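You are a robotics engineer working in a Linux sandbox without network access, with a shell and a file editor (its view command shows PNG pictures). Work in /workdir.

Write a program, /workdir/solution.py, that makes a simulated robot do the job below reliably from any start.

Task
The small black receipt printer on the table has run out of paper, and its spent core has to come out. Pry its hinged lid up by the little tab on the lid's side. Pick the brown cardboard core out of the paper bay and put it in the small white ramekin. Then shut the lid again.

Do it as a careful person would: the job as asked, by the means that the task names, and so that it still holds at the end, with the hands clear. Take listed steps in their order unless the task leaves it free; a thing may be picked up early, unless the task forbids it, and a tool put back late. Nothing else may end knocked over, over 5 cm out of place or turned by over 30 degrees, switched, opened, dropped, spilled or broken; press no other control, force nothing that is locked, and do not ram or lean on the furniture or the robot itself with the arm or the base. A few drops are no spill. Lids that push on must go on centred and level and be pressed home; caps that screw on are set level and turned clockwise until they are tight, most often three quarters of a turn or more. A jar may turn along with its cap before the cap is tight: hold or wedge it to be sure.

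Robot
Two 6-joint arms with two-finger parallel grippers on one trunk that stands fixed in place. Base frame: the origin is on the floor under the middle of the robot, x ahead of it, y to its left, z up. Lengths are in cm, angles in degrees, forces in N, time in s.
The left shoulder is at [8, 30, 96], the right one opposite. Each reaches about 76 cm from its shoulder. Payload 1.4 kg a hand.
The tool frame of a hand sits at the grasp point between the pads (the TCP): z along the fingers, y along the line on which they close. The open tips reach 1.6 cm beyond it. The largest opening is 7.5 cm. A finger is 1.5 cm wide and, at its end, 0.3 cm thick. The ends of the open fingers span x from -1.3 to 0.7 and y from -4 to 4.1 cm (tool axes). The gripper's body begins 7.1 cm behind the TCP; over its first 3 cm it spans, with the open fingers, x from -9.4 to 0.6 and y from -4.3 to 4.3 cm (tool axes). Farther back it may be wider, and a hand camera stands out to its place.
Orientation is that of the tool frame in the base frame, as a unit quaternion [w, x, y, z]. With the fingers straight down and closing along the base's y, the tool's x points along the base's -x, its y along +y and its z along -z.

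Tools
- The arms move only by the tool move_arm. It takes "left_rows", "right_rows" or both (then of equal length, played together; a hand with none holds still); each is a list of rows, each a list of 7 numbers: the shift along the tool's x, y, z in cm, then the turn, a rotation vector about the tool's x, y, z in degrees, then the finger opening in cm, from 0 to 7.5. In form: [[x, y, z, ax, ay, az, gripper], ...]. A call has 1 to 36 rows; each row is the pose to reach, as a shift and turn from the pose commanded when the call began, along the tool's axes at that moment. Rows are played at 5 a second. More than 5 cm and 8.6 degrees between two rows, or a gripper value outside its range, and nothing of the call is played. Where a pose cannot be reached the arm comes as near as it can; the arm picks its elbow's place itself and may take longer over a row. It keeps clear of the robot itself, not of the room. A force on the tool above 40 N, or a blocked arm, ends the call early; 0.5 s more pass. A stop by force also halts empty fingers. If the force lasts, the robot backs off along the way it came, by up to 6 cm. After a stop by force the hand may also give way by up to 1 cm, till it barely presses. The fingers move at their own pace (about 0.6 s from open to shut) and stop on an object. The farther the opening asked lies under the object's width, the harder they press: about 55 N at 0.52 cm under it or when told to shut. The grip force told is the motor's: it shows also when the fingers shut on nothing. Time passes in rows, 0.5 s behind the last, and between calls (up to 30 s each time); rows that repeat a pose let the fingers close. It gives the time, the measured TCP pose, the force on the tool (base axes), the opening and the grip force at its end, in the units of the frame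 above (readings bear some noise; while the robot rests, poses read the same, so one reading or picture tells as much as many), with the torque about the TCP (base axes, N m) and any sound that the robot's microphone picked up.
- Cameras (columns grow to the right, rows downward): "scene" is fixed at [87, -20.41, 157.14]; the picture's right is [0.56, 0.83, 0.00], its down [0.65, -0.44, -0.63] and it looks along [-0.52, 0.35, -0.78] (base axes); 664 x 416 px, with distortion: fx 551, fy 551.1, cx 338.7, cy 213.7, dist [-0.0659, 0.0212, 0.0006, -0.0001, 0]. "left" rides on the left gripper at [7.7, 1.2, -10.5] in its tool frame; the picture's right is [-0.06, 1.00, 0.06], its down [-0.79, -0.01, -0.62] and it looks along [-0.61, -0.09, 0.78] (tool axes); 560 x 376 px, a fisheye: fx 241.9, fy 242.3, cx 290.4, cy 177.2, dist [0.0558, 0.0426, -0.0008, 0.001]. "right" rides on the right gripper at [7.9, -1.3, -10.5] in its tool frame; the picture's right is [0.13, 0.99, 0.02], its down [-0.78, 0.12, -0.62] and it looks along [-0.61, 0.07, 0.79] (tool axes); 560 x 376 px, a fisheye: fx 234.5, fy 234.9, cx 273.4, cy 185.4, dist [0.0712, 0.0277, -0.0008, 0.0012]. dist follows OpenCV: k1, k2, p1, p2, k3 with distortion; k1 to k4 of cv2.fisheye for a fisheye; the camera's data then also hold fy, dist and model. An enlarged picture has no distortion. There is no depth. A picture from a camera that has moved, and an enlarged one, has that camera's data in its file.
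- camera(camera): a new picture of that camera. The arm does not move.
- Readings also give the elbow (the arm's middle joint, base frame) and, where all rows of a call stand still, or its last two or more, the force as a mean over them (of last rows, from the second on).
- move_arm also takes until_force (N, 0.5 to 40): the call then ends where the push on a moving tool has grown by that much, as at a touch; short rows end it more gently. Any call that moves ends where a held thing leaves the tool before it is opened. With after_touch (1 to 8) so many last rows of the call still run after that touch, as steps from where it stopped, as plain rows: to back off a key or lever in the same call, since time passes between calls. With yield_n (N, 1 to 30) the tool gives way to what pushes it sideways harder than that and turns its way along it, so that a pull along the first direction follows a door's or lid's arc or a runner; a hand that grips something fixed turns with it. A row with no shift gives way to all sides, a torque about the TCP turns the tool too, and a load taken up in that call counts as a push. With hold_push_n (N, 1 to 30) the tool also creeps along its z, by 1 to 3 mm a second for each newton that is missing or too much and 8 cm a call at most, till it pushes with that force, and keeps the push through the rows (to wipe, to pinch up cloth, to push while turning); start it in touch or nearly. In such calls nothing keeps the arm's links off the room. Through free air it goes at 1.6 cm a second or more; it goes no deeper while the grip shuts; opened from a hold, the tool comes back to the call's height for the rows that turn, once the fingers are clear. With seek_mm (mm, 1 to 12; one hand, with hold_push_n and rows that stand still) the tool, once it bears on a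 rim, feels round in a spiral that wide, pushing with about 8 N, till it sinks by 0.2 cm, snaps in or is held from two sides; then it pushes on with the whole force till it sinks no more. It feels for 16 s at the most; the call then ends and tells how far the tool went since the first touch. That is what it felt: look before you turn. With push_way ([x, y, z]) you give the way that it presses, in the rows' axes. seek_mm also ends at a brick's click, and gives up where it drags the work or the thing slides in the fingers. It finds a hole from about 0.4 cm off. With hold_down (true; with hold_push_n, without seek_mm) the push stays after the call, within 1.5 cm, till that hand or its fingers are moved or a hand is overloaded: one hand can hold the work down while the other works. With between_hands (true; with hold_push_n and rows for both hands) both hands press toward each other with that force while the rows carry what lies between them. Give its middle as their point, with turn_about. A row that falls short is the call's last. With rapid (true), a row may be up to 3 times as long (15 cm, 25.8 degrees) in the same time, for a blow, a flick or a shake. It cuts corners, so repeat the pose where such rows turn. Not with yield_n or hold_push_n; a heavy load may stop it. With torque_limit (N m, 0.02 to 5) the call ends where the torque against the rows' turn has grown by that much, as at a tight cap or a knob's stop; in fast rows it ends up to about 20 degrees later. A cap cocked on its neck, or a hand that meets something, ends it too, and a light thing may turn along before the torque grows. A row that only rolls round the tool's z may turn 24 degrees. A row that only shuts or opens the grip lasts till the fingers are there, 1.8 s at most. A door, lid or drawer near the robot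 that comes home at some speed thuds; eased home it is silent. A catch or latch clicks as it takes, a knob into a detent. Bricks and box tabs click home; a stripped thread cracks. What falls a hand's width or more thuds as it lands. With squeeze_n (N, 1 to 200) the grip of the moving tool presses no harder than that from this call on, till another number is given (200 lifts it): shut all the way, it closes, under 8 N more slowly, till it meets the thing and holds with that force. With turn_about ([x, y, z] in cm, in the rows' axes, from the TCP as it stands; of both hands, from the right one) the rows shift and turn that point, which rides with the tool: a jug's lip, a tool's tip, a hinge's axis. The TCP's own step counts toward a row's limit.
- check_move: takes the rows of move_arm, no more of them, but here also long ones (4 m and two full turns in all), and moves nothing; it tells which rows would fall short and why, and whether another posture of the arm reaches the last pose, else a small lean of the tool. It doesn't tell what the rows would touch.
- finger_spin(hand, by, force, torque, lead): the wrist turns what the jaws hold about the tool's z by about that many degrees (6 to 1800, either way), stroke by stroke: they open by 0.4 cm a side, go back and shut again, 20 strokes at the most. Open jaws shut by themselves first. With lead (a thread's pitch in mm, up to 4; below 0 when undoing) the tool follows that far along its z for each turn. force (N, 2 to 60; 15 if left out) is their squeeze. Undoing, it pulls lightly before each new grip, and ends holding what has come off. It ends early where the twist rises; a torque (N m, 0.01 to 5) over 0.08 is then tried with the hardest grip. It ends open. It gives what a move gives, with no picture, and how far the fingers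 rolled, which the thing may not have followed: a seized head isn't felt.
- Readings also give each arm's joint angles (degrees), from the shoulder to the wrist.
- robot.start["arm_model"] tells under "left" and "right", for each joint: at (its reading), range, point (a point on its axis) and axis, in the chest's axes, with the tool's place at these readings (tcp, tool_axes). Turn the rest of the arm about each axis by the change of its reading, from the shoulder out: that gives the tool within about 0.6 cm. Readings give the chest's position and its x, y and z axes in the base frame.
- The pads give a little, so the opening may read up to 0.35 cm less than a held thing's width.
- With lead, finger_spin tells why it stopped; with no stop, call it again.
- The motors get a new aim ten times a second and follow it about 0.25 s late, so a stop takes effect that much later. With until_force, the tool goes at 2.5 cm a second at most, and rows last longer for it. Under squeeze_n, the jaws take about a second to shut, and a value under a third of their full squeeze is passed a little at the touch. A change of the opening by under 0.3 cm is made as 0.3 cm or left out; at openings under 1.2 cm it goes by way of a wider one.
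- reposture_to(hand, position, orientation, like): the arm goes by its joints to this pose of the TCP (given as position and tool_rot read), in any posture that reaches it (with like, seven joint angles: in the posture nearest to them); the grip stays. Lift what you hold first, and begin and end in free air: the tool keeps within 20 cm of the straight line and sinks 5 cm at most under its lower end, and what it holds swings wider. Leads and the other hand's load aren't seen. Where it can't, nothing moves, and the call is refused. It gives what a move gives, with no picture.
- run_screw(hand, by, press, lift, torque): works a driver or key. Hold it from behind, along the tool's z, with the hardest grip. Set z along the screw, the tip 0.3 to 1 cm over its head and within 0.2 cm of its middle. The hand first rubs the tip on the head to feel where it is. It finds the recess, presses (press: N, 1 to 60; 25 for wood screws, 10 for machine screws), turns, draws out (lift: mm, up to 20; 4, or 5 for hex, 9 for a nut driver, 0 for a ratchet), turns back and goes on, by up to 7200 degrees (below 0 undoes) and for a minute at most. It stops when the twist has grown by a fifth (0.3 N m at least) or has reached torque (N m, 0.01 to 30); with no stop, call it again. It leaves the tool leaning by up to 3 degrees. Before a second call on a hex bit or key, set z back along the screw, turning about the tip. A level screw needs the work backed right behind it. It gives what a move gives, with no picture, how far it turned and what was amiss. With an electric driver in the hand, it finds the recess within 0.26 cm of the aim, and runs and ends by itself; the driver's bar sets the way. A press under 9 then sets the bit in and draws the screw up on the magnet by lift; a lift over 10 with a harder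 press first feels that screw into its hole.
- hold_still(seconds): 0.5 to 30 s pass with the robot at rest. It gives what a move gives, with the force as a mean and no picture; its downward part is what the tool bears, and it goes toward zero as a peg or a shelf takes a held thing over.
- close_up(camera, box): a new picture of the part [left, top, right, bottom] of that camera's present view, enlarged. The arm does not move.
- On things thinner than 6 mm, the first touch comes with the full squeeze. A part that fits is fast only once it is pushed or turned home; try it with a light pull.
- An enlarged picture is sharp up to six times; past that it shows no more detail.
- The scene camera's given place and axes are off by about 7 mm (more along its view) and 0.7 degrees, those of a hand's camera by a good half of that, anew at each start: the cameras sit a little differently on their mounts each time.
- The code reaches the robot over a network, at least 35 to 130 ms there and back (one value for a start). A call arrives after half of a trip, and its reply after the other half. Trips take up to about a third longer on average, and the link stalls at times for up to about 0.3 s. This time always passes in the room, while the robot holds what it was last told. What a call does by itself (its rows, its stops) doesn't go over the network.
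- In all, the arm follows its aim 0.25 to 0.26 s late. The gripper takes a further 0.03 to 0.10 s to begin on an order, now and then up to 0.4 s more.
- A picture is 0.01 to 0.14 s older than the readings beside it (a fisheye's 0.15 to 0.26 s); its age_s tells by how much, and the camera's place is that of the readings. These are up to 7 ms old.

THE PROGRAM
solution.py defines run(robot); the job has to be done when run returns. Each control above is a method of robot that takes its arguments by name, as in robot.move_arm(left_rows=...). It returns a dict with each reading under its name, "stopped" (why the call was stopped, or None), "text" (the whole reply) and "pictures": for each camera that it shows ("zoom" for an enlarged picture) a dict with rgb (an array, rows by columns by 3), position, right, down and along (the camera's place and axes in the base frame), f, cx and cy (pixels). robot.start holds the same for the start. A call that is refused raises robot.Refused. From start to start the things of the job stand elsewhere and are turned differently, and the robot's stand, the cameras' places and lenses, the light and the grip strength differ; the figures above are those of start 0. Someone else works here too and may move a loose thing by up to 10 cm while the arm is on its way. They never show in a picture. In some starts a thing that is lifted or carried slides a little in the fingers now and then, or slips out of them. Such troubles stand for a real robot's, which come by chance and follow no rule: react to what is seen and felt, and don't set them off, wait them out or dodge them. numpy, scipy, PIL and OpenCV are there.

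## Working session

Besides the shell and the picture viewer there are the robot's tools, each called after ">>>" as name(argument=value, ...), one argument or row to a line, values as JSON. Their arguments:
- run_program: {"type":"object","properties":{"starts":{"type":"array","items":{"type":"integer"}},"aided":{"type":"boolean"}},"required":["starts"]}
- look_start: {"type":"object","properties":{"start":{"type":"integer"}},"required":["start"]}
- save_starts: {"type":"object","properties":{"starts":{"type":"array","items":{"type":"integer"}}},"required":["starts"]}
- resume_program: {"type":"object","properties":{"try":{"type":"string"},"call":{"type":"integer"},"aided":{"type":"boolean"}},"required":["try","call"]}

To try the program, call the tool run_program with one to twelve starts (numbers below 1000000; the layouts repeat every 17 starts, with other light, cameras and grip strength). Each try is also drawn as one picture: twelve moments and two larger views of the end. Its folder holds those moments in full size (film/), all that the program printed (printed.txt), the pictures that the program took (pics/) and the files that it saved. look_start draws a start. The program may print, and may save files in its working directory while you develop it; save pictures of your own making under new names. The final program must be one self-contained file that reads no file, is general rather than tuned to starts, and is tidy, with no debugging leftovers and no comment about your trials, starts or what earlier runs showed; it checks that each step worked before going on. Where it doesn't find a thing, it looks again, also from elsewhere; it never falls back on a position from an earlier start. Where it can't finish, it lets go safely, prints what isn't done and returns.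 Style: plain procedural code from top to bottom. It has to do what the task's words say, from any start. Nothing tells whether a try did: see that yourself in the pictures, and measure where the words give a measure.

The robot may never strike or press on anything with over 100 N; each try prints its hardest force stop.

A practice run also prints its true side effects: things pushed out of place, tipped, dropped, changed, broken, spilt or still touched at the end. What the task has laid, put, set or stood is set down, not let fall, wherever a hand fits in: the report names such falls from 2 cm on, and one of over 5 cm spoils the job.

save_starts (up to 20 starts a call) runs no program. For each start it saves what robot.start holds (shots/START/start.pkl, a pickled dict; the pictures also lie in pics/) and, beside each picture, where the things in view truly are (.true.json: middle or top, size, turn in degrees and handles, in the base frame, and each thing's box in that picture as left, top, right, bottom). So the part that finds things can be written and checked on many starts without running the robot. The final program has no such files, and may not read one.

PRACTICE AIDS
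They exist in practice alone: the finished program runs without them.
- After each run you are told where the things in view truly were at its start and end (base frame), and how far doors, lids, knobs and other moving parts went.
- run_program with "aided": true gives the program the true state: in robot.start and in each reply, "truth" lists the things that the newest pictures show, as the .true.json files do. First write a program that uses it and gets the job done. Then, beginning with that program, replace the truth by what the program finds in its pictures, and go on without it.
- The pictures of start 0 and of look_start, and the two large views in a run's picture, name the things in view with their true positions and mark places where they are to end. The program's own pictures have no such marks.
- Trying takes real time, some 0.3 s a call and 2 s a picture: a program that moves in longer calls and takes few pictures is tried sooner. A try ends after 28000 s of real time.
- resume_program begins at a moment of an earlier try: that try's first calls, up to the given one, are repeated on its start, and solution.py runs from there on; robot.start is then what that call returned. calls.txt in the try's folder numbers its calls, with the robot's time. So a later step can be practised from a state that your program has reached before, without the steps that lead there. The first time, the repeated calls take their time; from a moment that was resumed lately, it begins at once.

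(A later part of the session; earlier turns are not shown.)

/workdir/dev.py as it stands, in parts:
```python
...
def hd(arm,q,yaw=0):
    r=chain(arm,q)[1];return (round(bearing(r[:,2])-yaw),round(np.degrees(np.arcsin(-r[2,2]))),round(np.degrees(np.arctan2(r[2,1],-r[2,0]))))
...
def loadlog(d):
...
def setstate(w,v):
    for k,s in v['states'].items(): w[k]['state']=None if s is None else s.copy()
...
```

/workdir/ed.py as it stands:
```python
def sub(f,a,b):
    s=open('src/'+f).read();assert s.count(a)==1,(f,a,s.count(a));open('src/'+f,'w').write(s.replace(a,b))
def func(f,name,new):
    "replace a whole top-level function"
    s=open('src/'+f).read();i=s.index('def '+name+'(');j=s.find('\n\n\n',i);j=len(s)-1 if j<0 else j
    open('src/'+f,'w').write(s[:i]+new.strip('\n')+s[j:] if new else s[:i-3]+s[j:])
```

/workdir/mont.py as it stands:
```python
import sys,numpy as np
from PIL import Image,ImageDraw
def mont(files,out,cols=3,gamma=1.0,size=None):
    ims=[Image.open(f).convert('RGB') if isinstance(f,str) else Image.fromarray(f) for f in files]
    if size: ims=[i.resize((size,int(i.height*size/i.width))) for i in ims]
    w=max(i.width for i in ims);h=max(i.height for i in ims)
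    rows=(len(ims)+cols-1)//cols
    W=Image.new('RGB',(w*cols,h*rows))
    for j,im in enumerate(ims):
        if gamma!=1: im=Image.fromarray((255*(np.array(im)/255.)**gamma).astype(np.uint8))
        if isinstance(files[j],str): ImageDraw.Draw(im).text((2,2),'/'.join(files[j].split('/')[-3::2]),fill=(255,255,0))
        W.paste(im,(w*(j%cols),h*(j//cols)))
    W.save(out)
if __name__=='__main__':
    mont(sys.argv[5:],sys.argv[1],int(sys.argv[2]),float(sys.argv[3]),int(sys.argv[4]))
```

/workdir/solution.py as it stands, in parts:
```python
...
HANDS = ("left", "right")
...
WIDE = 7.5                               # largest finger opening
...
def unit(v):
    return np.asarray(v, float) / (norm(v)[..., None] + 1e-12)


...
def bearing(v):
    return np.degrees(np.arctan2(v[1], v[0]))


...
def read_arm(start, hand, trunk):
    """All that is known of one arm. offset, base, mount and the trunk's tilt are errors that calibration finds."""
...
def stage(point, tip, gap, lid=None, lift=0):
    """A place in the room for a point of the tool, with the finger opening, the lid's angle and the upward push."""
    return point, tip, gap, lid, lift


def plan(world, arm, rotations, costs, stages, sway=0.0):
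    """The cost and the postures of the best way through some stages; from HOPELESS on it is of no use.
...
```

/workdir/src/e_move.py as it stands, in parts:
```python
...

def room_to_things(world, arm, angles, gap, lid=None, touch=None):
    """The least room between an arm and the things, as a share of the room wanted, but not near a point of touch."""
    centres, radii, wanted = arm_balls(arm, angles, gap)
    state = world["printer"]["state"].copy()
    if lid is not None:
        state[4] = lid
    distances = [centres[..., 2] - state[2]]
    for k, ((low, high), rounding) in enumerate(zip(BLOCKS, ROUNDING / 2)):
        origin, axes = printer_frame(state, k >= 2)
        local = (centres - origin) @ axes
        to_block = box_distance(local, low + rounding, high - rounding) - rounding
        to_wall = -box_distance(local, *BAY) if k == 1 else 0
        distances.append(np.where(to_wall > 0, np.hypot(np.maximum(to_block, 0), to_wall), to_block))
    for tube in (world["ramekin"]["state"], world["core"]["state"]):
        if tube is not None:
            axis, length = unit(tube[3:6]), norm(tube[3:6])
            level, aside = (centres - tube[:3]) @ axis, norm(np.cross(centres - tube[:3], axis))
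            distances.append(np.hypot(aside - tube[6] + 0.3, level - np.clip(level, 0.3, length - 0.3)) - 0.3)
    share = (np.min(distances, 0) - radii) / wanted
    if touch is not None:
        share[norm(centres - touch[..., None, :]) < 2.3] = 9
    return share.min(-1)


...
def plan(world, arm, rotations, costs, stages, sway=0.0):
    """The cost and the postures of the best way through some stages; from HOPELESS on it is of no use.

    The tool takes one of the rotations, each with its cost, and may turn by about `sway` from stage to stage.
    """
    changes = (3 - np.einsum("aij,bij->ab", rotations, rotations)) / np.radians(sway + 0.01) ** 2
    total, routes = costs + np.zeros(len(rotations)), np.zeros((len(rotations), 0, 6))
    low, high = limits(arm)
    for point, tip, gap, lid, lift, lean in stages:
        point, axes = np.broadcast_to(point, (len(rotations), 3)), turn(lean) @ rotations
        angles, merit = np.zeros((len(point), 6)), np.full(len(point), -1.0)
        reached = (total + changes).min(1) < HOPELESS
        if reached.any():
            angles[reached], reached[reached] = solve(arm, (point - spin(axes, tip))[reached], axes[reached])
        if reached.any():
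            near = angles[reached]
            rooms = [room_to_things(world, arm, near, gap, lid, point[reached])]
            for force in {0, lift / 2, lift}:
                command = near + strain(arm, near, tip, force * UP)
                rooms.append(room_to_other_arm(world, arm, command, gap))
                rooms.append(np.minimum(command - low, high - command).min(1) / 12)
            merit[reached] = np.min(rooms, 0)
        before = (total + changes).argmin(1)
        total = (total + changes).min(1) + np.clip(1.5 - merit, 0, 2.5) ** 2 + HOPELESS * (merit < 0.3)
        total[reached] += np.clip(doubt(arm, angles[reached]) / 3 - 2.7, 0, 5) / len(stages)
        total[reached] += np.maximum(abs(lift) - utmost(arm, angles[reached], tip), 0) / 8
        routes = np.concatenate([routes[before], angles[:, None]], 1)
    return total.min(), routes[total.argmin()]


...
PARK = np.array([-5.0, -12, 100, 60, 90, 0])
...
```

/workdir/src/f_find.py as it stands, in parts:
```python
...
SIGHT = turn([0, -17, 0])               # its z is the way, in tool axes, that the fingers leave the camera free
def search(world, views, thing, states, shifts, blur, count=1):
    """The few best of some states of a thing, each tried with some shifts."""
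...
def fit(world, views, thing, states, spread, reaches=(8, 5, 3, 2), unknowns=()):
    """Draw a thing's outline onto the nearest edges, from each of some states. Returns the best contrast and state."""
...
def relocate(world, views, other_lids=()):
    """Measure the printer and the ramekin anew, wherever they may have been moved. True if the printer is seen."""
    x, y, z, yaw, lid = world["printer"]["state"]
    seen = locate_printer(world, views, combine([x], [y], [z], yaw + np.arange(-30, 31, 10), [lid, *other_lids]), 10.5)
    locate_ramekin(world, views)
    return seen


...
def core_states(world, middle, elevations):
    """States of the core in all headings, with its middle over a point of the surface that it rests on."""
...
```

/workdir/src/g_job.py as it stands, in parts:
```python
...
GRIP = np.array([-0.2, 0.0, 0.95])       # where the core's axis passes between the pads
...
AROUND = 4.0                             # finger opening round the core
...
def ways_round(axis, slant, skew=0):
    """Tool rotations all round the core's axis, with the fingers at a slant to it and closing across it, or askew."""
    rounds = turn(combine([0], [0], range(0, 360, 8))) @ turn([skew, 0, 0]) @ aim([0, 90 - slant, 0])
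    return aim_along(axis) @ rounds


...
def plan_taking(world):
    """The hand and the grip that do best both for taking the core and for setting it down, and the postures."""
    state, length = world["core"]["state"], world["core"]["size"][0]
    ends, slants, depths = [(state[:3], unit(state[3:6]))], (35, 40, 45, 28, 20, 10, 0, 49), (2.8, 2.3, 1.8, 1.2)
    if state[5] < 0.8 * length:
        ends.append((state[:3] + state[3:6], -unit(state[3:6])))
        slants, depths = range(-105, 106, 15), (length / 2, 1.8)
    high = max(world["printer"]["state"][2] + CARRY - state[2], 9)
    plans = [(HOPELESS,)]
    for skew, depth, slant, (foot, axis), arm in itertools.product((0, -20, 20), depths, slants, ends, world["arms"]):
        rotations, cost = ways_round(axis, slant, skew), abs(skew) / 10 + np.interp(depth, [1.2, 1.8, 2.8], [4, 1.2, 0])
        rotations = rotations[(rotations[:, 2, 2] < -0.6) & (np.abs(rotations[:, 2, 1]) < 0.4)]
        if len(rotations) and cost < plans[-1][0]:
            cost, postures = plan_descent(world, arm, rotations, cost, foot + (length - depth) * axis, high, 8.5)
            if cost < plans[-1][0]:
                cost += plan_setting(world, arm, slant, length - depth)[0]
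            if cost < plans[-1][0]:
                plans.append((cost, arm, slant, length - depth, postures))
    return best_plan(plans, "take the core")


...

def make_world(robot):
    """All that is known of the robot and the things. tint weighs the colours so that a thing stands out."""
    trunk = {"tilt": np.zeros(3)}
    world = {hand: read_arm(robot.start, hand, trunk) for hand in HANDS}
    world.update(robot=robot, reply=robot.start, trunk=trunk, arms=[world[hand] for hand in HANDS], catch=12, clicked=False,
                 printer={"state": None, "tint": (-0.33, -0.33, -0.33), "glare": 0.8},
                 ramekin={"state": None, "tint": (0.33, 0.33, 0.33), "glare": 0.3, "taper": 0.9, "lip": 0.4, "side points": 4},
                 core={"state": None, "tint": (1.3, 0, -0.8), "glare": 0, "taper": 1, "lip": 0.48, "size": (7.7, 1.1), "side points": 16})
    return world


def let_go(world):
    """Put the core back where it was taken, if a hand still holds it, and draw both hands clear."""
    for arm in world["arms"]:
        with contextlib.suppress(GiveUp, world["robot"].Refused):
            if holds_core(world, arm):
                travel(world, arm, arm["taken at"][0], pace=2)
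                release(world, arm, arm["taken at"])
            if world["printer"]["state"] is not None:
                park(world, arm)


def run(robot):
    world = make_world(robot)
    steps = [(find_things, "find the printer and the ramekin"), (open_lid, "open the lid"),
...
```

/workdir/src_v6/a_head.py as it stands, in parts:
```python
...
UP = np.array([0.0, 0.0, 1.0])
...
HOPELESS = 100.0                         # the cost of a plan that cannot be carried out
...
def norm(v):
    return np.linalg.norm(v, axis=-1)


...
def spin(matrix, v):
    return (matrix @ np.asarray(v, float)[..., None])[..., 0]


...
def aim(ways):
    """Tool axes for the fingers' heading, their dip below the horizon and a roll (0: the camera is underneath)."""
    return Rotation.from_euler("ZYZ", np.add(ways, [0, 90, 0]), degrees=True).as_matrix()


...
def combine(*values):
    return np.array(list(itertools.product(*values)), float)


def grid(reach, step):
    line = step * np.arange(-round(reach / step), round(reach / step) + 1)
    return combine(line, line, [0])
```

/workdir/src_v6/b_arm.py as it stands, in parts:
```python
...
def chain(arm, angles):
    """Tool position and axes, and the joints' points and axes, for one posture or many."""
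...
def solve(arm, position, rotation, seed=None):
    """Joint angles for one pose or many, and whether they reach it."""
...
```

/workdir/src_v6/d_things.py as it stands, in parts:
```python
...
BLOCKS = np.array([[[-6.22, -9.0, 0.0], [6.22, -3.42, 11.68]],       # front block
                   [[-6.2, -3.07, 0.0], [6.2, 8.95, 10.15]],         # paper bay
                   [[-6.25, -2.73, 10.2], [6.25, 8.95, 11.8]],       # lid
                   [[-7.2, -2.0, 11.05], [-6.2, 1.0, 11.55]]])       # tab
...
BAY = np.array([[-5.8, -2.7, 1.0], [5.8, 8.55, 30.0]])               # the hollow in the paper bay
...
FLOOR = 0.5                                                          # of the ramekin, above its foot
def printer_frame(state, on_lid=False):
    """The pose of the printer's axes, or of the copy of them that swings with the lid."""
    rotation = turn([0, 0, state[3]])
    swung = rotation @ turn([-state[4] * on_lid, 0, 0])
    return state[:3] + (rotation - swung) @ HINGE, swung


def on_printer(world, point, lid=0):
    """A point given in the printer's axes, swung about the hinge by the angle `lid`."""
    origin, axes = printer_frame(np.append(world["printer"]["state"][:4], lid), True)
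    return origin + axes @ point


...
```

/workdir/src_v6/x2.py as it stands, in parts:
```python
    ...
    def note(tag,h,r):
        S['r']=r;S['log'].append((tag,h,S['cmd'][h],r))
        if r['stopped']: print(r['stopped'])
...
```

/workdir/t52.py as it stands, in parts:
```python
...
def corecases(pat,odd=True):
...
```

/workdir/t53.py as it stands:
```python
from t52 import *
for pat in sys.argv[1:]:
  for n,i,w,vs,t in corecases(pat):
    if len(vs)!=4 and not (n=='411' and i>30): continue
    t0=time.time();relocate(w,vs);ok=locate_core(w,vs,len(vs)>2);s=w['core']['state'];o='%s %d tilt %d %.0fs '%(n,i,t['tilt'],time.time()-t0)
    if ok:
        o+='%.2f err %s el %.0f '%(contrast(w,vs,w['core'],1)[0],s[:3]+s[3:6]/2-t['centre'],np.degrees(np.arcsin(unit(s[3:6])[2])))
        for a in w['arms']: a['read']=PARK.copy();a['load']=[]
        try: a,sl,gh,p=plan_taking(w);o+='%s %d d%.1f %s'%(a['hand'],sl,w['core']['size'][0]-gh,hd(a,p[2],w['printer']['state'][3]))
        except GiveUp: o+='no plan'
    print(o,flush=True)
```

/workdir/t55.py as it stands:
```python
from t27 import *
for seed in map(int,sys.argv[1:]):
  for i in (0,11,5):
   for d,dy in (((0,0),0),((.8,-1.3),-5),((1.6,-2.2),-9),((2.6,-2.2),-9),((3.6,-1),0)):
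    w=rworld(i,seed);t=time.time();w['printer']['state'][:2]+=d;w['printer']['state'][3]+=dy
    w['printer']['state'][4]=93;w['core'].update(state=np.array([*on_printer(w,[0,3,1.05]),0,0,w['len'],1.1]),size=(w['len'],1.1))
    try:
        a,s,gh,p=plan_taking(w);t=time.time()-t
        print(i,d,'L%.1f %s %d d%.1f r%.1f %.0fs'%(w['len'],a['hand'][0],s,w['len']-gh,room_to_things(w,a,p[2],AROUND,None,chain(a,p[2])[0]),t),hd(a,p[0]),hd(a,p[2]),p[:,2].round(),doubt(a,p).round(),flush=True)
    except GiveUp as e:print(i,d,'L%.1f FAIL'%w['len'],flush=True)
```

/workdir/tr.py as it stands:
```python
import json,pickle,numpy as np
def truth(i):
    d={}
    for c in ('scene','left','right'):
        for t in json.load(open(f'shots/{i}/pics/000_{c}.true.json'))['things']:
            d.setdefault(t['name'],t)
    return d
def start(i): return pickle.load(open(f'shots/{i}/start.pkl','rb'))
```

```bash
cd /workdir && export OMP_NUM_THREADS=1 OPENBLAS_NUM_THREADS=1; cat > t57.py <<'E'
from dev import *
w,V=loadlog('025_start402');setstate(w,V[27])
for a in w['arms']: a['read']=PARK.copy();a['load']=[]
st=w['core']['state'];L=7.5;w['core']['size']=(L,1.1)
for a in w['arms']:
  for depth in (2.3,1.8,1.2):
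    for slant in (35,40,45,49,54,60):
        R=ways_round(UP,slant);P=st[:3]+(L-depth)*UP
        q,ok=solve(a,P-spin(R,GRIP),R)
        if not ok.any(): print(a['hand'],depth,slant,'-');continue
        q=q[ok];r=room_to_things(w,a,q,AROUND,None,np.tile(P,(len(q),1)))
        c=w['core']['state'];w['core']['state']=None;r2=room_to_things(w,a,q,AROUND,None,np.tile(P,(len(q),1)));w['core']['state']=c
        print(a['hand'],depth,slant,' '.join('%d:%.0f/%.1f/%.1f'%(hd(a,x,w['printer']['state'][3])[0],x[2],y,z) for x,y,z in sorted(zip(q,r,r2),key=lambda t:hd(a,t[0])[0])))
E
python3 t57.py
```

```text
left 2.3 35 -
left 2.3 40 -
left 2.3 45 -
left 2.3 49 14:28/-0.8/-0.8 22:34/-1.0/-1.0 30:34/-1.4/-1.4 38:31/-2.0/-2.0
left 2.3 54 -2:26/-1.2/-1.2 6:40/-1.6/-1.6 14:47/-1.9/-1.9 22:50/-1.9/-1.9 30:50/-1.9/-1.9 38:48/-2.4/-2.4 46:43/-2.9/-2.9 54:34/-3.0/-3.0
left 2.3 60 -10:29/-3.1/-3.1 -2:46/-2.4/-2.4 6:54/-3.1/-3.1 14:59/-2.7/-2.7 22:62/-2.3/-2.3 30:62/-3.0/-3.0 38:60/-3.0/-3.0 46:57/-3.5/-3.5 54:50/-3.8/-3.8 62:38/-3.9/-3.9
left 1.8 35 -
left 1.8 40 -
left 1.8 45 -
left 1.8 49 14:27/-0.1/-0.1 22:33/-0.4/-0.4 30:34/-1.4/-1.4 38:30/-1.6/-1.6
left 1.8 54 -2:25/-0.5/-0.5 6:40/-0.8/-0.8 14:46/-1.0/-1.0 22:49/-1.4/-1.4 30:50/-1.7/-1.7 38:48/-2.4/-2.4 46:43/-2.7/-2.7 54:33/-2.9/-2.9
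left 1.8 60 -10:29/-2.1/-2.1 -2:46/-1.9/-1.9 6:54/-2.1/-2.1 14:59/-2.1/-2.1 22:61/-2.3/-2.3 30:62/-2.7/-2.7 38:60/-2.9/-2.9 46:56/-3.5/-3.5 54:50/-3.8/-3.8 62:38/-3.9/-3.9
left 1.2 35 -
left 1.2 40 -
left 1.2 45 -
left 1.2 49 14:25/0.8/0.8 22:32/-0.2/-0.2 30:33/-0.4/-0.4 38:29/-0.9/-0.9
left 1.2 54 6:39/0.2/0.2 14:46/-0.2/-0.2 22:49/-0.7/-0.7 30:50/-1.4/-1.4 38:48/-1.5/-1.5 46:43/-1.8/-1.8 54:32/-1.9/-1.9
left 1.2 60 -10:28/-1.2/-1.2 -2:45/-0.8/-0.8 6:54/-1.0/-1.0 14:59/-1.4/-1.4 22:61/-1.5/-1.5 30:62/-2.1/-2.1 38:60/-2.8/-2.8 46:56/-3.2/-3.2 54:49/-3.3/-3.3 62:37/-3.3/-3.3
right 2.3 35 -
right 2.3 40 78:25/0.2/0.2 86:24/0.3/0.3
right 2.3 45 54:31/-1.7/-1.7 62:41/-1.7/-1.7 70:46/-1.1/-1.1 78:48/-0.5/-0.5 86:47/-0.2/-0.2 94:45/-0.2/-0.2 102:39/-0.5/-0.5 110:28/-1.1/-1.1
right 2.3 49 46:33/-2.4/-2.4 54:45/-2.4/-2.4 62:52/-2.2/-2.2 70:56/-1.9/-1.9 78:58/-1.4/-1.4 86:58/-0.7/-0.7 94:56/-0.7/-0.7 102:51/-1.4/-1.4 110:44/-1.9/-1.9 118:29/-2.2/-2.2
right 2.3 54 38:31/-2.4/-2.4 46:48/-2.9/-2.9 54:57/-3.0/-3.0 62:62/-3.0/-3.0 70:66/-2.8/-2.8 78:67/-2.3/-2.3 86:67/-1.5/-1.5 94:65/-1.6/-1.6 102:62/-2.3/-2.3 110:55/-2.8/-2.8 118:46/-3.0/-3.0 126:24/-3.0/-3.0
right 2.3 60 38:47/-3.0/-3.0 46:59/-3.5/-3.5 54:67/-3.8/-3.8 62:72/-3.9/-3.9 70:75/-3.7/-3.7 78:76/-3.2/-3.2 86:76/-2.5/-2.5 94:74/-2.6/-2.6 102:71/-3.2/-3.2 110:65/-3.7/-3.7 118:57/-3.9/-3.9 126:44/-3.8/-3.8
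right 1.8 35 -
right 1.8 40 -
right 1.8 45 54:30/-0.8/-0.8 62:40/-0.8/-0.8 70:45/-0.7/-0.7 78:47/-0.3/-0.3 86:47/0.3/0.3 94:44/0.3/0.3 102:39/-0.3/-0.3 110:27/-0.7/-0.7
right 1.8 49 46:32/-1.6/-1.6 54:45/-1.8/-1.8 62:52/-1.7/-1.7 70:56/-1.6/-1.6 78:57/-1.1/-1.1 86:57/-0.4/-0.4 94:55/-0.4/-0.4 102:51/-1.1/-1.1 110:43/-1.6/-1.6 118:28/-1.7/-1.7
right 1.8 54 38:30/-2.4/-2.4 46:47/-2.7/-2.7 54:56/-2.9/-2.9 62:62/-2.9/-2.9 70:66/-2.7/-2.7 78:67/-2.2/-2.2 86:67/-1.5/-1.5 94:65/-1.5/-1.5 102:61/-2.3/-2.3 110:55/-2.7/-2.7 118:45/-2.9/-2.9
right 1.8 60 38:46/-2.9/-2.9 46:59/-3.5/-3.5 54:66/-3.8/-3.8 62:72/-3.9/-3.9 70:75/-3.7/-3.7 78:76/-3.2/-3.2 86:76/-2.5/-2.5 94:74/-2.5/-2.5 102:71/-3.2/-3.2 110:65/-3.7/-3.7 118:57/-3.9/-3.9 126:43/-3.8/-3.8
right 1.2 35 -
right 1.2 40 -
right 1.2 45 54:28/-0.5/-0.5 62:39/-0.4/-0.4 70:44/0.1/0.1 78:46/0.4/0.4 86:46/0.6/0.6 94:44/0.6/0.6 102:38/0.4/0.4 110:24/0.1/0.1
right 1.2 49 46:31/-1.2/-1.2 54:44/-1.3/-1.3 62:51/-1.0/-1.0 70:55/-0.6/-0.6 78:57/-0.4/-0.4 86:57/0.3/0.3 94:55/0.2/0.2 102:50/-0.4/-0.4 110:42/-0.6/-0.6 118:26/-1.0/-1.0
right 1.2 54 38:29/-1.5/-1.5 46:47/-1.8/-1.8 54:56/-1.9/-1.9 62:62/-1.9/-1.9 70:65/-1.8/-1.8 78:67/-1.6/-1.6 86:67/-1.0/-1.0 94:65/-1.0/-1.0 102:61/-1.6/-1.6 110:55/-1.8/-1.8 118:44/-1.9/-1.9
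right 1.2 60 38:46/-2.8/-2.8 46:58/-3.2/-3.2 54:66/-3.3/-3.3 62:71/-3.3/-3.3 70:75/-3.3/-3.3 78:76/-3.1/-3.1 86:76/-2.4/-2.4 94:74/-2.5/-2.5 102:71/-3.1/-3.1 110:65/-3.3/-3.3 118:56/-3.3/-3.3 126:43/-3.3/-3.3
```

```bash
cd /workdir && export OMP_NUM_THREADS=1 OPENBLAS_NUM_THREADS=1; cat > t58.py <<'E'
from dev import *
w,V=loadlog('025_start402');setstate(w,V[27])
for a in w['arms']: a['read']=PARK.copy();a['load']=[]
st=w['core']['state'];L=7.5;w['core']['size']=(L,1.1)
import inspect as I
src=I.getsource(room_to_things).replace('def room_to_things','def rt').replace('return share.min(-1)','return share,np.argmin(distances,0),centres,radii');exec(src)
o,ax=printer_frame(w['printer']['state'])
for hand,depth,slant,h in (('right',2.3,45,90),('right',1.8,45,90),('right',1.2,45,90),('right',2.3,40,82),('left',1.8,49,14),('left',1.8,54,2)):
    a=w[hand];R=aim([h+w['printer']['state'][3],90-slant,0]);P=st[:3]+(L-depth)*UP
    q,ok=solve(a,P-spin(R,GRIP),R);s,k,c,r=rt(w,a,q,AROUND,None,P);p,R=chain(a,q)[:2]
    print(hand,depth,slant,h,ok,q)
    for j in np.argsort(s)[:5]: print('   %.2f'%s[j],k[j],(c[j]-p)@R,r[j].round(2),(c[j]-o)@ax)
E
python3 t58.py
```

```text
right 2.3 45 90 True [25.22 66.99 46.59 22.86 82.85 -7.06]
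   -0.12 1 [-0.5  3.2 -8.3] 1.5 [-3.17 -3.26 12.96]
   -0.12 1 [-0.5  1.  -8.3] 1.5 [-0.97 -3.26 12.96]
   -0.12 1 [-0.5 -1.  -8.3] 1.5 [ 1.03 -3.26 12.96]
   -0.12 1 [-0.5 -3.2 -8.3] 1.5 [ 3.23 -3.26 12.96]
   -0.03 1 [  4.    0.  -12.4] 1.2 [ 0.03 -9.34 12.68]
right 1.8 45 90 True [25.22 66.69 46.02 23.72 82.84 -7.06]
   0.29 1 [-0.5  3.2 -8.3] 1.5 [-3.17 -3.26 13.46]
   0.29 1 [-0.5  1.  -8.3] 1.5 [-0.97 -3.26 13.46]
   0.29 1 [-0.5 -1.  -8.3] 1.5 [ 1.03 -3.26 13.46]
   0.29 1 [-0.5 -3.2 -8.3] 1.5 [ 3.23 -3.26 13.46]
   0.35 1 [  4.    0.  -12.4] 1.2 [ 0.03 -9.34 13.18]
right 1.2 45 90 True [25.22 66.37 45.27 24.79 82.84 -7.06]
   0.66 1 [  6.    0.  -12.4] 1.2 [  0.03 -10.76  12.37]
   0.77 1 [-0.5  3.2 -8.3] 1.5 [-3.17 -3.26 14.06]
   0.77 1 [-0.5  1.  -8.3] 1.5 [-0.97 -3.26 14.06]
   0.77 1 [-0.5 -1.  -8.3] 1.5 [ 1.03 -3.26 14.06]
   0.77 1 [-0.5 -3.2 -8.3] 1.5 [ 3.23 -3.26 14.06]
right 2.3 40 82 True [26.57 76.36 25.29 39.35 89.46 -0.44]
   0.26 1 [  6.   -0.  -12.4] 1.2 [ -1.83 -10.13  12.45]
   0.36 1 [-0.5 -3.2 -8.3] 1.5 [ 2.4  -3.04 13.49]
   0.45 1 [-0.5 -1.  -8.3] 1.5 [ 0.22 -2.73 13.49]
   0.56 1 [-0.5  1.  -8.3] 1.5 [-1.76 -2.45 13.49]
   0.71 1 [-0.5  3.2 -8.3] 1.5 [-3.93 -2.15 13.49]
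left 1.8 49 14 True [ 24.23  77.97  26.62  28.23  77.13 -10.49]
   -0.12 2 [ 0.5   4.14 -4.98] 0.1 [-5.76  5.89 10.07]
   -0.03 2 [-0.51  3.16 -4.98] 1.16 [-4.88  5.1  10.83]
   0.07 2 [-0.65  3.3  -5.69] 1.3 [-5.34  5.13 11.41]
   0.64 2 [ 0.5  -4.41 -5.69] 0.1 [-4.21 -2.54 10.54]
   0.66 2 [ 0.5   4.41 -5.69] 0.1 [-6.35  6.03 10.54]
left 1.8 54 2 True [ 21.66  75.66  33.99  21.19  64.87 -18.96]
   -0.54 2 [-0.65  3.3  -5.69] 1.3 [-5.19  6.19 10.98]
   -0.41 2 [ 0.5   4.41 -5.69] 0.1 [-5.9   7.28 10.05]
   -0.24 2 [-0.65 -3.3  -5.69] 1.3 [-4.96 -0.41 10.98]
   -0.16 2 [-0.8   3.45 -6.4 ] 1.45 [-5.68  6.32 11.52]
   -0.08 2 [-0.8  -3.45 -6.4 ] 1.45 [-5.44 -0.58 11.52]
```

```bash
cd /workdir && export OMP_NUM_THREADS=1 OPENBLAS_NUM_THREADS=1; cp src_v6/e_move.py src_v6/g_job.py src/; python3 - <<'E'
from ed import *
sub('e_move.py','np.clip(1.5 - merit, 0, 2.5) ** 2 + HOPELESS * (merit < 0.3)','np.minimum(merit - 1.5, 0) ** 2 + 5 * (merit < 0.3) + HOPELESS * (merit < 0)')
sub('g_job.py','(35, 40, 45, 28, 20, 10, 0, 49)','(35, 40, 45, 28, 20, 10, 0, 42.5, 47.5, 50, 53)')
E
sed -i 's/((3.6,-1),0))/((3.6,-1),0),((5,-1),0))/' t55.py
(python3 t55.py 1 > o1.txt &  python3 t55.py 2 > o2.txt; wait); cat o1.txt o2.txt | cut -c1-50; python3 t53.py 025_start402
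```

```text
0 (0, 0) L7.7 l 42 d2.8 r1.0 1s (-48, 48, 0) (-48,
0 (0.8, -1.3) L7.7 l 45 d2.3 r0.7 2s (-48, 45, 0) 
0 (1.6, -2.2) L7.7 r 42 d1.8 r0.6 2s (32, 48, 0) (
0 (2.6, -2.2) L7.7 r 42 d2.3 r0.3 4s (32, 48, 0) (
0 (3.6, -1) L7.7 l 50 d1.8 r0.7 3s (-48, 40, 0) (-
0 (5, -1) L7.7 l 53 d1.2 r1.0 6s (-48, 37, 0) (-48
11 (0, 0) L8.1 l 42 d2.8 r1.4 1s (-48, 48, 0) (-48
11 (0.8, -1.3) L8.1 l 45 d2.8 r0.7 1s (-48, 45, 0)
11 (1.6, -2.2) L8.1 l 50 d1.8 r0.9 2s (-48, 40, 0)
11 (2.6, -2.2) L8.1 l 53 d1.8 r0.8 3s (-56, 37, 0)
11 (3.6, -1) L8.1 l 50 d1.8 r0.9 2s (-40, 40, 0) (
11 (5, -1) L8.1 l 53 d1.8 r0.3 5s (-40, 37, 0) (-4
5 (0, 0) L7.7 l 42 d1.8 r0.6 6s (0, 48, 0) (0, 47,
5 (0.8, -1.3) L7.7 l 45 d1.8 r0.3 8s (-8, 45, 0) (
5 (1.6, -2.2) L7.7 l 47 d1.2 r0.7 12s (-8, 43, 0) 
5 (2.6, -2.2) L7.7 l 47 d1.2 r0.4 11s (-16, 43, 0)
5 (3.6, -1) L7.7 r 45 d1.8 r0.4 9s (8, 45, 0) (8, 
5 (5, -1) L7.7 r 47 d1.2 r0.7 8s (8, 43, 0) (8, 43
0 (0, 0) L7.2 l 42 d2.3 r1.1 3s (-48, 48, 0) (-48,
0 (0.8, -1.3) L7.2 r 40 d1.8 r0.5 3s (32, 50, 0) (
0 (1.6, -2.2) L7.2 r 42 d1.8 r0.4 3s (32, 48, 0) (
0 (2.6, -2.2) L7.2 r 42 d1.8 r0.4 5s (32, 48, 0) (
0 (3.6, -1) L7.2 r 47 d1.2 r0.3 6s (40, 43, 0) (40
0 (5, -1) L7.2 FAIL
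11 (0, 0) L7.2 l 42 d2.3 r1.1 2s (-48, 48, 0) (-48
11 (0.8, -1.3) L7.2 l 45 d1.8 r0.9 2s (-48, 45, 0)
11 (1.6, -2.2) L7.2 l 50 d1.2 r1.0 7s (-56, 40, 0)
11 (2.6, -2.2) L7.2 r 47 d1.2 r0.3 7s (32, 43, 0) 
11 (3.6, -1) L7.2 l 50 d1.2 r1.0 7s (-48, 40, 0) (
11 (5, -1) L7.2 l 53 d1.2 r0.4 10s (-48, 37, 0) (-
5 (0, 0) L8.1 l 42 d2.3 r0.4 3s (-8, 48, 0) (-8, 4
5 (0.8, -1.3) L8.1 l 45 d1.8 r0.7 6s (-8, 45, 0) (
5 (1.6, -2.2) L8.1 l 47 d1.8 r0.6 8s (-8, 43, 0) (
5 (2.6, -2.2) L8.1 l 47 d1.8 r0.6 8s (-8, 43, 0) (
5 (3.6, -1) L8.1 l 47 d1.2 r0.7 9s (-8, 43, 0) (-8
5 (5, -1) L8.1 l 42 d1.2 r0.4 8s (-20, 44, -28) (-
402 27 tilt 0 14s 0.55 err [ 0.22  0.08 -0.43] el 90 right 42 d1.2 (87, 47, -1)
402 32 tilt 0 13s 0.41 err [0.16 0.17 0.19] el 90 right 35 d2.8 (61, 55, 0)
```

```bash
cd /workdir && export OMP_NUM_THREADS=1 OPENBLAS_NUM_THREADS=1; python3 - <<'E'
from ed import *
func('f_find.py','locate_core','''
def locate_core(world, views, everywhere):
    """Look for the core standing in the bay or in the ramekin, or else any way up anywhere. True if it is found."""
    core, ramekin = world["core"], world["ramekin"]["state"][:3] + FLOOR * UP
    bay, block = on_printer(world, [0, 3, BAY[0, 2]]), on_printer(world, [0, -6, BLOCKS[0, 1, 2]])
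    places = [(bay, 5, []), (ramekin, 2.5, [])]
    if everywhere:
        places = [(bay, 5, [0, 45, 68]), (ramekin, 2.5, [30, 50]), (block, 5, [0])]
        places += [(on_printer(world, [x, y, 0]), 12, [0]) for x, y in combine((-32, -8, 16), (-16, 8))]
    found = [(0.15 if everywhere else 0.24, None)]
    for middle, reach, elevations in places:
        state, = search(world, views, core, core_states(world, middle, elevations), grid(reach, 0.3 + reach / 30), 2.5)
        lean, rise, radius = 0.1 + 0.08 * norm(state[3:5]), 0.02 + 0.06 * state[5], 0.003 if everywhere else 0.1
        score, state = fit(world, views, core, [state], [1, 1, 0.05 + 0.05 * lean * reach, lean, lean, rise, radius])
        found.append((score - 0.008 * reach, state))
    core["state"] = max(found, key=first)[1]
    note("core", np.array([item[0] for item in found[1:]]), max(found[1:], key=first)[1])
    return core["state"] is not None
''')
E
cat > t59.py <<'E'
from t52 import *
tint=eval(sys.argv[1])
for pat in sys.argv[2:]:
  for n,i,w,vs,t in corecases(pat):
    if len(vs) not in (4,6): continue
    w['core']['tint']=tint;relocate(w,vs);N=[];globals()['note']=lambda *a:N.append(a)
    import dev;dev.note=lambda *a:N.append(a)
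    ok=locate_core(w,vs,True);s=N[-1][2]
    print(n,i,len(vs),'tilt',t['tilt'],ok,N[-1][1],'err',s[:3]+s[3:6]/2-t['centre'],flush=True)
E
(python3 t59.py "(1.3,0,-.8)" '025*' > o1.txt &  python3 t59.py "(1,.9,-1.45)" '025*' > o2.txt; wait); cat o1.txt; echo; cat o2.txt
```

```text
400 39 4 tilt 53 True [ 0.01  0.44  0.01  0.1   0.09 -0.07 -0.02 -0.07 -0.06] err [ 0.1  -0.2   0.16]
402 27 4 tilt 0 True [ 0.4   0.04  0.06  0.03 -0.07 -0.    0.46 -0.03  0.01] err [ 0.22  0.08 -0.42]
402 32 4 tilt 0 True [-0.03  0.03 -0.01  0.01 -0.01  0.31  0.31  0.01  0.09] err [0.17 0.16 0.17]
404 34 4 tilt 19 True [ 0.37  0.08  0.01  0.   -0.05  0.05 -0.07  0.1   0.1 ] err [ 0.23 -0.15 -0.06]
404 36 6 tilt 19 True [ 0.35  0.04 -0.    0.07 -0.05  0.03 -0.08  0.11  0.02] err [ 0.19 -0.13 -0.07]
405 30 4 tilt 90 True [ 0.05  0.04  0.02  0.05 -0.02 -0.05  0.15 -0.04 -0.03] err [0.08 0.01 0.62]
405 32 6 tilt 90 False [ 0.02 -0.01 -0.02  0.04 -0.03 -0.03  0.1  -0.04  0.01] err [ 0.26 -0.14  0.03]
406 30 4 tilt 0 True [-0.    0.04  0.02  0.09 -0.05 -0.03  0.49 -0.04  0.01] err [0.11 0.12 0.01]
407 30 4 tilt 90 True [ 0.03  0.08 -0.01  0.06  0.01  0.35 -0.03  0.    0.03] err [ 0.24  0.03 -0.02]
407 35 4 tilt 90 True [-0.02  0.05  0.04  0.03 -0.05  0.43 -0.04 -0.02 -0.05] err [ 0.14  0.13 -0.14]
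409 39 4 tilt 38 True [-0.05  0.52  0.03  0.04 -0.06 -0.11 -0.    0.01  0.02] err [0.09 0.02 0.03]

400 39 4 tilt 53 False [-0.03  0.11  0.01  0.09  0.1  -0.    0.01 -0.07 -0.07] err [ 0.85  0.51 -0.45]
402 27 4 tilt 0 True [ 0.56  0.06  0.05  0.01 -0.08 -0.01  0.45  0.03 -0.01] err [0.23 0.1  0.1 ]
402 32 4 tilt 0 True [-0.05  0.03 -0.02  0.    0.01  0.34  0.34  0.01  0.07] err [0.14 0.17 0.19]
404 34 4 tilt 19 True [ 0.34  0.07  0.01 -0.01 -0.07  0.02  0.02  0.11  0.1 ] err [ 0.23 -0.14 -0.07]
404 36 6 tilt 19 True [ 0.32  0.03 -0.01  0.06 -0.06  0.02  0.01  0.12  0.09] err [ 0.2  -0.14 -0.09]
405 30 4 tilt 90 True [ 0.05  0.05 -0.02  0.08 -0.06 -0.05  0.18 -0.05 -0.03] err [ 0.08 -0.    0.62]
405 32 6 tilt 90 False [ 0.02  0.01 -0.01  0.02 -0.01 -0.02  0.12 -0.04  0.  ] err [ 0.26 -0.14  0.02]
406 30 4 tilt 0 True [-0.01  0.03  0.    0.07 -0.07 -0.07  0.5  -0.02  0.01] err [ 0.1   0.11 -0.01]
407 30 4 tilt 90 True [ 0.04  0.08 -0.    0.05 -0.03  0.37 -0.05 -0.01  0.03] err [0.24 0.02 0.02]
407 35 4 tilt 90 True [-0.02  0.04  0.04  0.05 -0.08  0.44  0.02 -0.04 -0.02] err [ 0.13  0.12 -0.13]
409 39 4 tilt 38 True [ 0.02  0.55  0.03  0.03 -0.07 -0.03  0.01 -0.04  0.02] err [0.09 0.02 0.01]
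```

```bash
cd /workdir && export OMP_NUM_THREADS=1 OPENBLAS_NUM_THREADS=1; python3 - <<'E'
from ed import *
sub('f_find.py','places = [(bay, 5, [0, 45, 68])','places += [(bay, 5, [0, 45, 68])')
sub('f_find.py','0.05 + 0.05 * lean * reach','0.05')
sub('f_find.py','0.15 if everywhere','0.14 if everywhere')
E
(python3 t27.py 1 > o1.txt &  python3 t27.py 2 > o2.txt; wait); cat o1.txt o2.txt | sed 's/  */ /g'; sh mk.sh src/x_dev.py
```

```text
0 j4 [2, 0] pry 3 hold 1 swing [3. 3. 3.] take l 42 d2.8 [6. 7. 7.] room 1.0 set [2. 2. 2.] shut l [8. 6. 7.]
1 j4 [5, -5] pry 7 hold 7 swing [6. 7. 8.] take l 45 d1.8 [12. 17. 17.] room 0.5 set [7. 8. 9.] shut r [15. 10. 8.]
2 j4 [0, -1] pry 3 hold 1 swing [3. 3. 4.] take r 35 d2.8 [2. 2. 2.] room 1.0 set [3. 5. 5.] shut r [2. 2. 2.]
3 j4 [-2, -2] pry 6 hold 3 swing [6. 7. 7.] take r 47 d1.8 [4. 4. 4.] room 0.7 set [6. 7. 6.] shut r [8. 6. 4.]
4 j4 [7, 0] pry 9 hold 1 swing [8. 8. 9.] take r 35 d2.8 [1. 1. 1.] room 0.6 set [1. 1. 1.] shut r [1. 1. 1.]
5 j4 [0, 3] pry 1 hold 4 swing [1. 1. 1.] take l 42 d1.8 [5. 6. 6.] room 0.6 set [2. 2. 2.] shut r [6. 7. 5.]
6 j4 [3, 2] pry 5 hold 2 swing [4. 5. 6.] take r 28 d2.8 [3. 3. 4.] room 1.1 set [3. 5. 5.] shut r [4. 3. 2.]
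7 j4 [-2, -1] pry 2 hold 3 swing [3. 4. 4.] take l 42 d2.8 [5. 4. 3.] room 0.3 set [4. 5. 4.] shut r [4. 3. 3.]
8 j4 [-6, -2] pry 8 hold 3 swing [7. 7. 9.] take r 45 d1.8 [5. 5. 5.] room 0.5 set [5. 7. 7.] shut r [5. 7. 3.]
9 j4 [-1, 0] pry 1 hold 1 swing [1. 1. 1.] take r 35 d1.8 [1. 1. 1.] room 1.0 set [1. 1. 1.] shut r [0. 0. 1.]
10 j4 [2, 3] pry 3 hold 3 swing [3. 3. 3.] take l 42 d2.3 [6. 7. 8.] room 0.4 set [3. 4. 4.] shut r [5. 6. 3.]
11 j4 [1, -3] pry 3 hold 5 swing [3. 3. 3.] take l 42 d2.8 [7. 8. 8.] room 1.4 set [2. 3. 3.] shut l [5. 5. 8.]
12 j4 [-3, -1] pry 4 hold 2 swing [3. 4. 5.] take r 35 d2.8 [3. 3. 3.] room 0.6 set [5. 7. 6.] shut r [5. 4. 2.]
13 j4 [7, 2] pry 11 hold 2 swing [10. 10. 11.] take r 28 d2.8 [3. 3. 4.] room 1.0 set [1. 2. 3.] shut r [3. 3. 2.]
14 j4 [-1, 3] pry 2 hold 4 swing [2. 2. 2.] take r 35 d2.8 [6. 6. 6.] room 1.0 set [6. 7. 7.] shut r [7. 8. 4.]
15 j4 [0, -8] pry 1 hold 10 swing [1. 1. 1.] take r 47 d1.8 [11. 11. 11.] room 0.3 set [15. 17. 17.] shut r [19. 14. 11.]
16 j4 [1, 3] pry 3 hold 3 swing [2. 2. 3.] take r 28 d2.8 [3. 4. 4.] room 1.0 set [2. 2. 2.] shut r [7. 5. 2.]
0 j4 [-1, 2] pry 2 hold 2 swing [2. 2. 2.] take l 42 d2.3 [5. 7. 7.] room 1.1 set [2. 3. 3.] shut l [5. 4. 7.]
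1 j4 [-1, -2] pry 2 hold 2 swing [1. 1. 2.] take r 45 d1.8 [3. 3. 2.] room 0.3 set [3. 3. 3.] shut r [4. 3. 2.]
2 j4 [3, 1] pry 6 hold 1 swing [4. 5. 6.] take r 35 d2.8 [1. 1. 1.] room 0.5 set [2. 1. 1.] shut r [1. 1. 1.]
3 j4 [3, -6] pry 8 hold 8 swing [7. 7. 8.] take l 47 d1.8 [6. 7. 8.] room 0.6 set [2. 3. 4.] shut r [13. 10. 9.]
4 j4 [-2, -1] pry 4 hold 3 swing [3. 3. 5.] take r 35 d2.3 [4. 4. 4.] room 0.7 set [2. 2. 2.] shut r [5. 4. 3.]
5 j4 [2, -5] pry 3 hold 7 swing [3. 4. 4.] take l 42 d2.3 [8. 9. 9.] room 0.4 set [5. 5. 5.] shut l [12. 9. 8.]
6 j4 [-3, -1] pry 8 hold 3 swing [6. 7. 9.] take r 35 d2.8 [3. 3. 3.] room 0.7 set [5. 5. 5.] shut r [7. 5. 3.]
7 j4 [-2, 3] pry 4 hold 2 swing [5. 5. 6.] take l 42 d1.8 [7. 6. 5.] room 0.5 set [6. 6. 6.] shut r [5. 4. 2.]
8 j4 [2, -2] pry 2 hold 2 swing [2. 2. 2.] take l 42 d2.3 [6. 6. 4.] room 0.5 set [3. 3. 2.] shut r [3. 3. 2.]
9 j4 [0, 4] pry 3 hold 5 swing [3. 3. 4.] take r 28 d2.8 [7. 8. 9.] room 1.1 set [6. 8. 9.] shut r [8. 7. 5.]
10 j4 [0, -3] pry 1 hold 5 swing [1. 2. 2.] take l 42 d2.3 [5. 6. 6.] room 0.5 set [2. 3. 3.] shut r [9. 8. 7.]
11 j4 [3, -1] pry 3 hold 1 swing [3. 3. 3.] take l 42 d2.3 [7. 8. 8.] room 1.1 set [3. 3. 3.] shut l [6. 5. 8.]
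12 j4 [5, 9] pry 8 hold 7 swing [6. 7. 8.] take r 35 d2.8 [7. 8. 9.] room 0.8 set [ 7. 10. 10.] shut r [12. 10. 7.]
13 j4 [3, 2] pry 5 hold 2 swing [4. 5. 5.] take r 28 d2.8 [3. 4. 4.] room 1.2 set [2. 4. 4.] shut r [4. 3. 2.]
14 j4 [1, 2] pry 2 hold 2 swing [2. 2. 2.] take r 35 d2.8 [3. 3. 3.] room 0.7 set [3. 3. 3.] shut r [4. 5. 2.]
15 j4 [0, 2] pry 2 hold 2 swing [2. 2. 3.] take r 40 d1.8 [1. 2. 2.] room 0.5 set [3. 4. 4.] shut r [4. 3. 2.]
16 j4 [2, -1] pry 3 hold 2 swing [3. 3. 4.] take r 28 d2.8 [3. 3. 4.] room 1.2 set [5. 6. 7.] shut r [3. 2. 2.]
```

```bash
cd /workdir && awk 'length>120 {print FILENAME": "FNR": "$0}' src/[a-w]_*.py
```

```text
src/f_find.py: 128:     cost, postures = plan(world, arm, sights @ SIGHT.T, costs, [stage(target, arm["eye"] + distance * SIGHT[:, 2], WIDE)])
src/g_job.py: 56:         note("pry", force, (tool_point(left, HOOK) - on_printer(world, [0, 0, 0])) @ printer_frame(world["printer"]["state"])[1])
src/g_job.py: 162:     ends, slants, depths = [(state[:3], unit(state[3:6]))], (35, 40, 45, 28, 20, 10, 0, 42.5, 47.5, 50, 53), (2.8, 2.3, 1.8, 1.2)
src/g_job.py: 274:         plans.append((*plan(world, arm, aim(ways + [bearing(arc[0] - arm["points"][0]), 0, 0]), costs, stages, 25), arm))
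src/g_job.py: 311:     world.update(robot=robot, reply=robot.start, trunk=trunk, arms=[world[hand] for hand in HANDS], catch=12, clicked=False,
src/g_job.py: 313:                  ramekin={"state": None, "tint": (0.33, 0.33, 0.33), "glare": 0.3, "taper": 0.9, "lip": 0.4, "side points": 4},
src/g_job.py: 314:                  core={"state": None, "tint": (1.3, 0, -0.8), "glare": 0, "taper": 1, "lip": 0.48, "size": (7.7, 1.1), "side points": 16})
```

```bash
cd /workdir && python3 - <<'E'
from ed import *
sub('f_find.py','''    cost, postures = plan(world, arm, sights @ SIGHT.T, costs, [stage(target, arm["eye"] + distance * SIGHT[:, 2], WIDE)])
''','''    focus = arm["eye"] + distance * SIGHT[:, 2]
    cost, postures = plan(world, arm, sights @ SIGHT.T, costs, [stage(target, focus, WIDE)])
''')
sub('g_job.py','''    ends, slants, depths = [(state[:3], unit(state[3:6]))], (35, 40, 45, 28, 20, 10, 0, 42.5, 47.5, 50, 53), (2.8, 2.3, 1.8, 1.2)
''','''    ends = [(state[:3], unit(state[3:6]))]
    slants, depths = (35, 40, 45, 28, 20, 10, 0, 42.5, 47.5, 50, 53), (2.8, 2.3, 1.8, 1.2)
''')
sub('g_job.py','''        plans.append((*plan(world, arm, aim(ways + [bearing(arc[0] - arm["points"][0]), 0, 0]), costs, stages, 25), arm))
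''','''        rotations = aim(ways + [bearing(arc[0] - arm["points"][0]), 0, 0])
        plans.append((*plan(world, arm, rotations, costs, stages, 25), arm))
''')
func('g_job.py','make_world','''
def make_world(robot):
    """All that is known of the robot and the things.

    tint weighs the colours so that a thing stands out; glare is how much an edge of the opposite sense counts.
    """
    trunk = {"tilt": np.zeros(3)}
    left, right = (read_arm(robot.start, hand, trunk) for hand in HANDS)
    return {
        "robot": robot,
        "reply": robot.start,
        "trunk": trunk,
        "left": left,
        "right": right,
        "arms": [left, right],
        "catch": 12,                     # N, the force at which the lid's catch gives
        "clicked": False,
        "printer": {"state": None, "tint": (-0.33, -0.33, -0.33), "glare": 0.8},
        "ramekin": {"state": None, "tint": (0.33, 0.33, 0.33), "glare": 0.3, "taper": 0.9, "lip": 0.4,
                    "side points": 4},
        "core": {"state": None, "tint": (1.3, 0, -0.8), "glare": 0, "taper": 1, "lip": 0.48,
                 "side points": 16, "size": (7.7, 1.1)},
    }
''')
E
cat > fin.sh <<'E'
cat /workdir/src/[a-w]_*.py | grep -v '^ *note(' > /workdir/solution.py
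E
sh mk.sh src/x_dev.py; python3 -c "import ast;ast.parse(open('solution.py').read())"; python3 -c "print([(n,n%17) for n in range(510,527)])"
```

```text
[(510, 0), (511, 1), (512, 2), (513, 3), (514, 4), (515, 5), (516, 6), (517, 7), (518, 8), (519, 9), (520, 10), (521, 11), (522, 12), (523, 13), (524, 14), (525, 15), (526, 16)]
```

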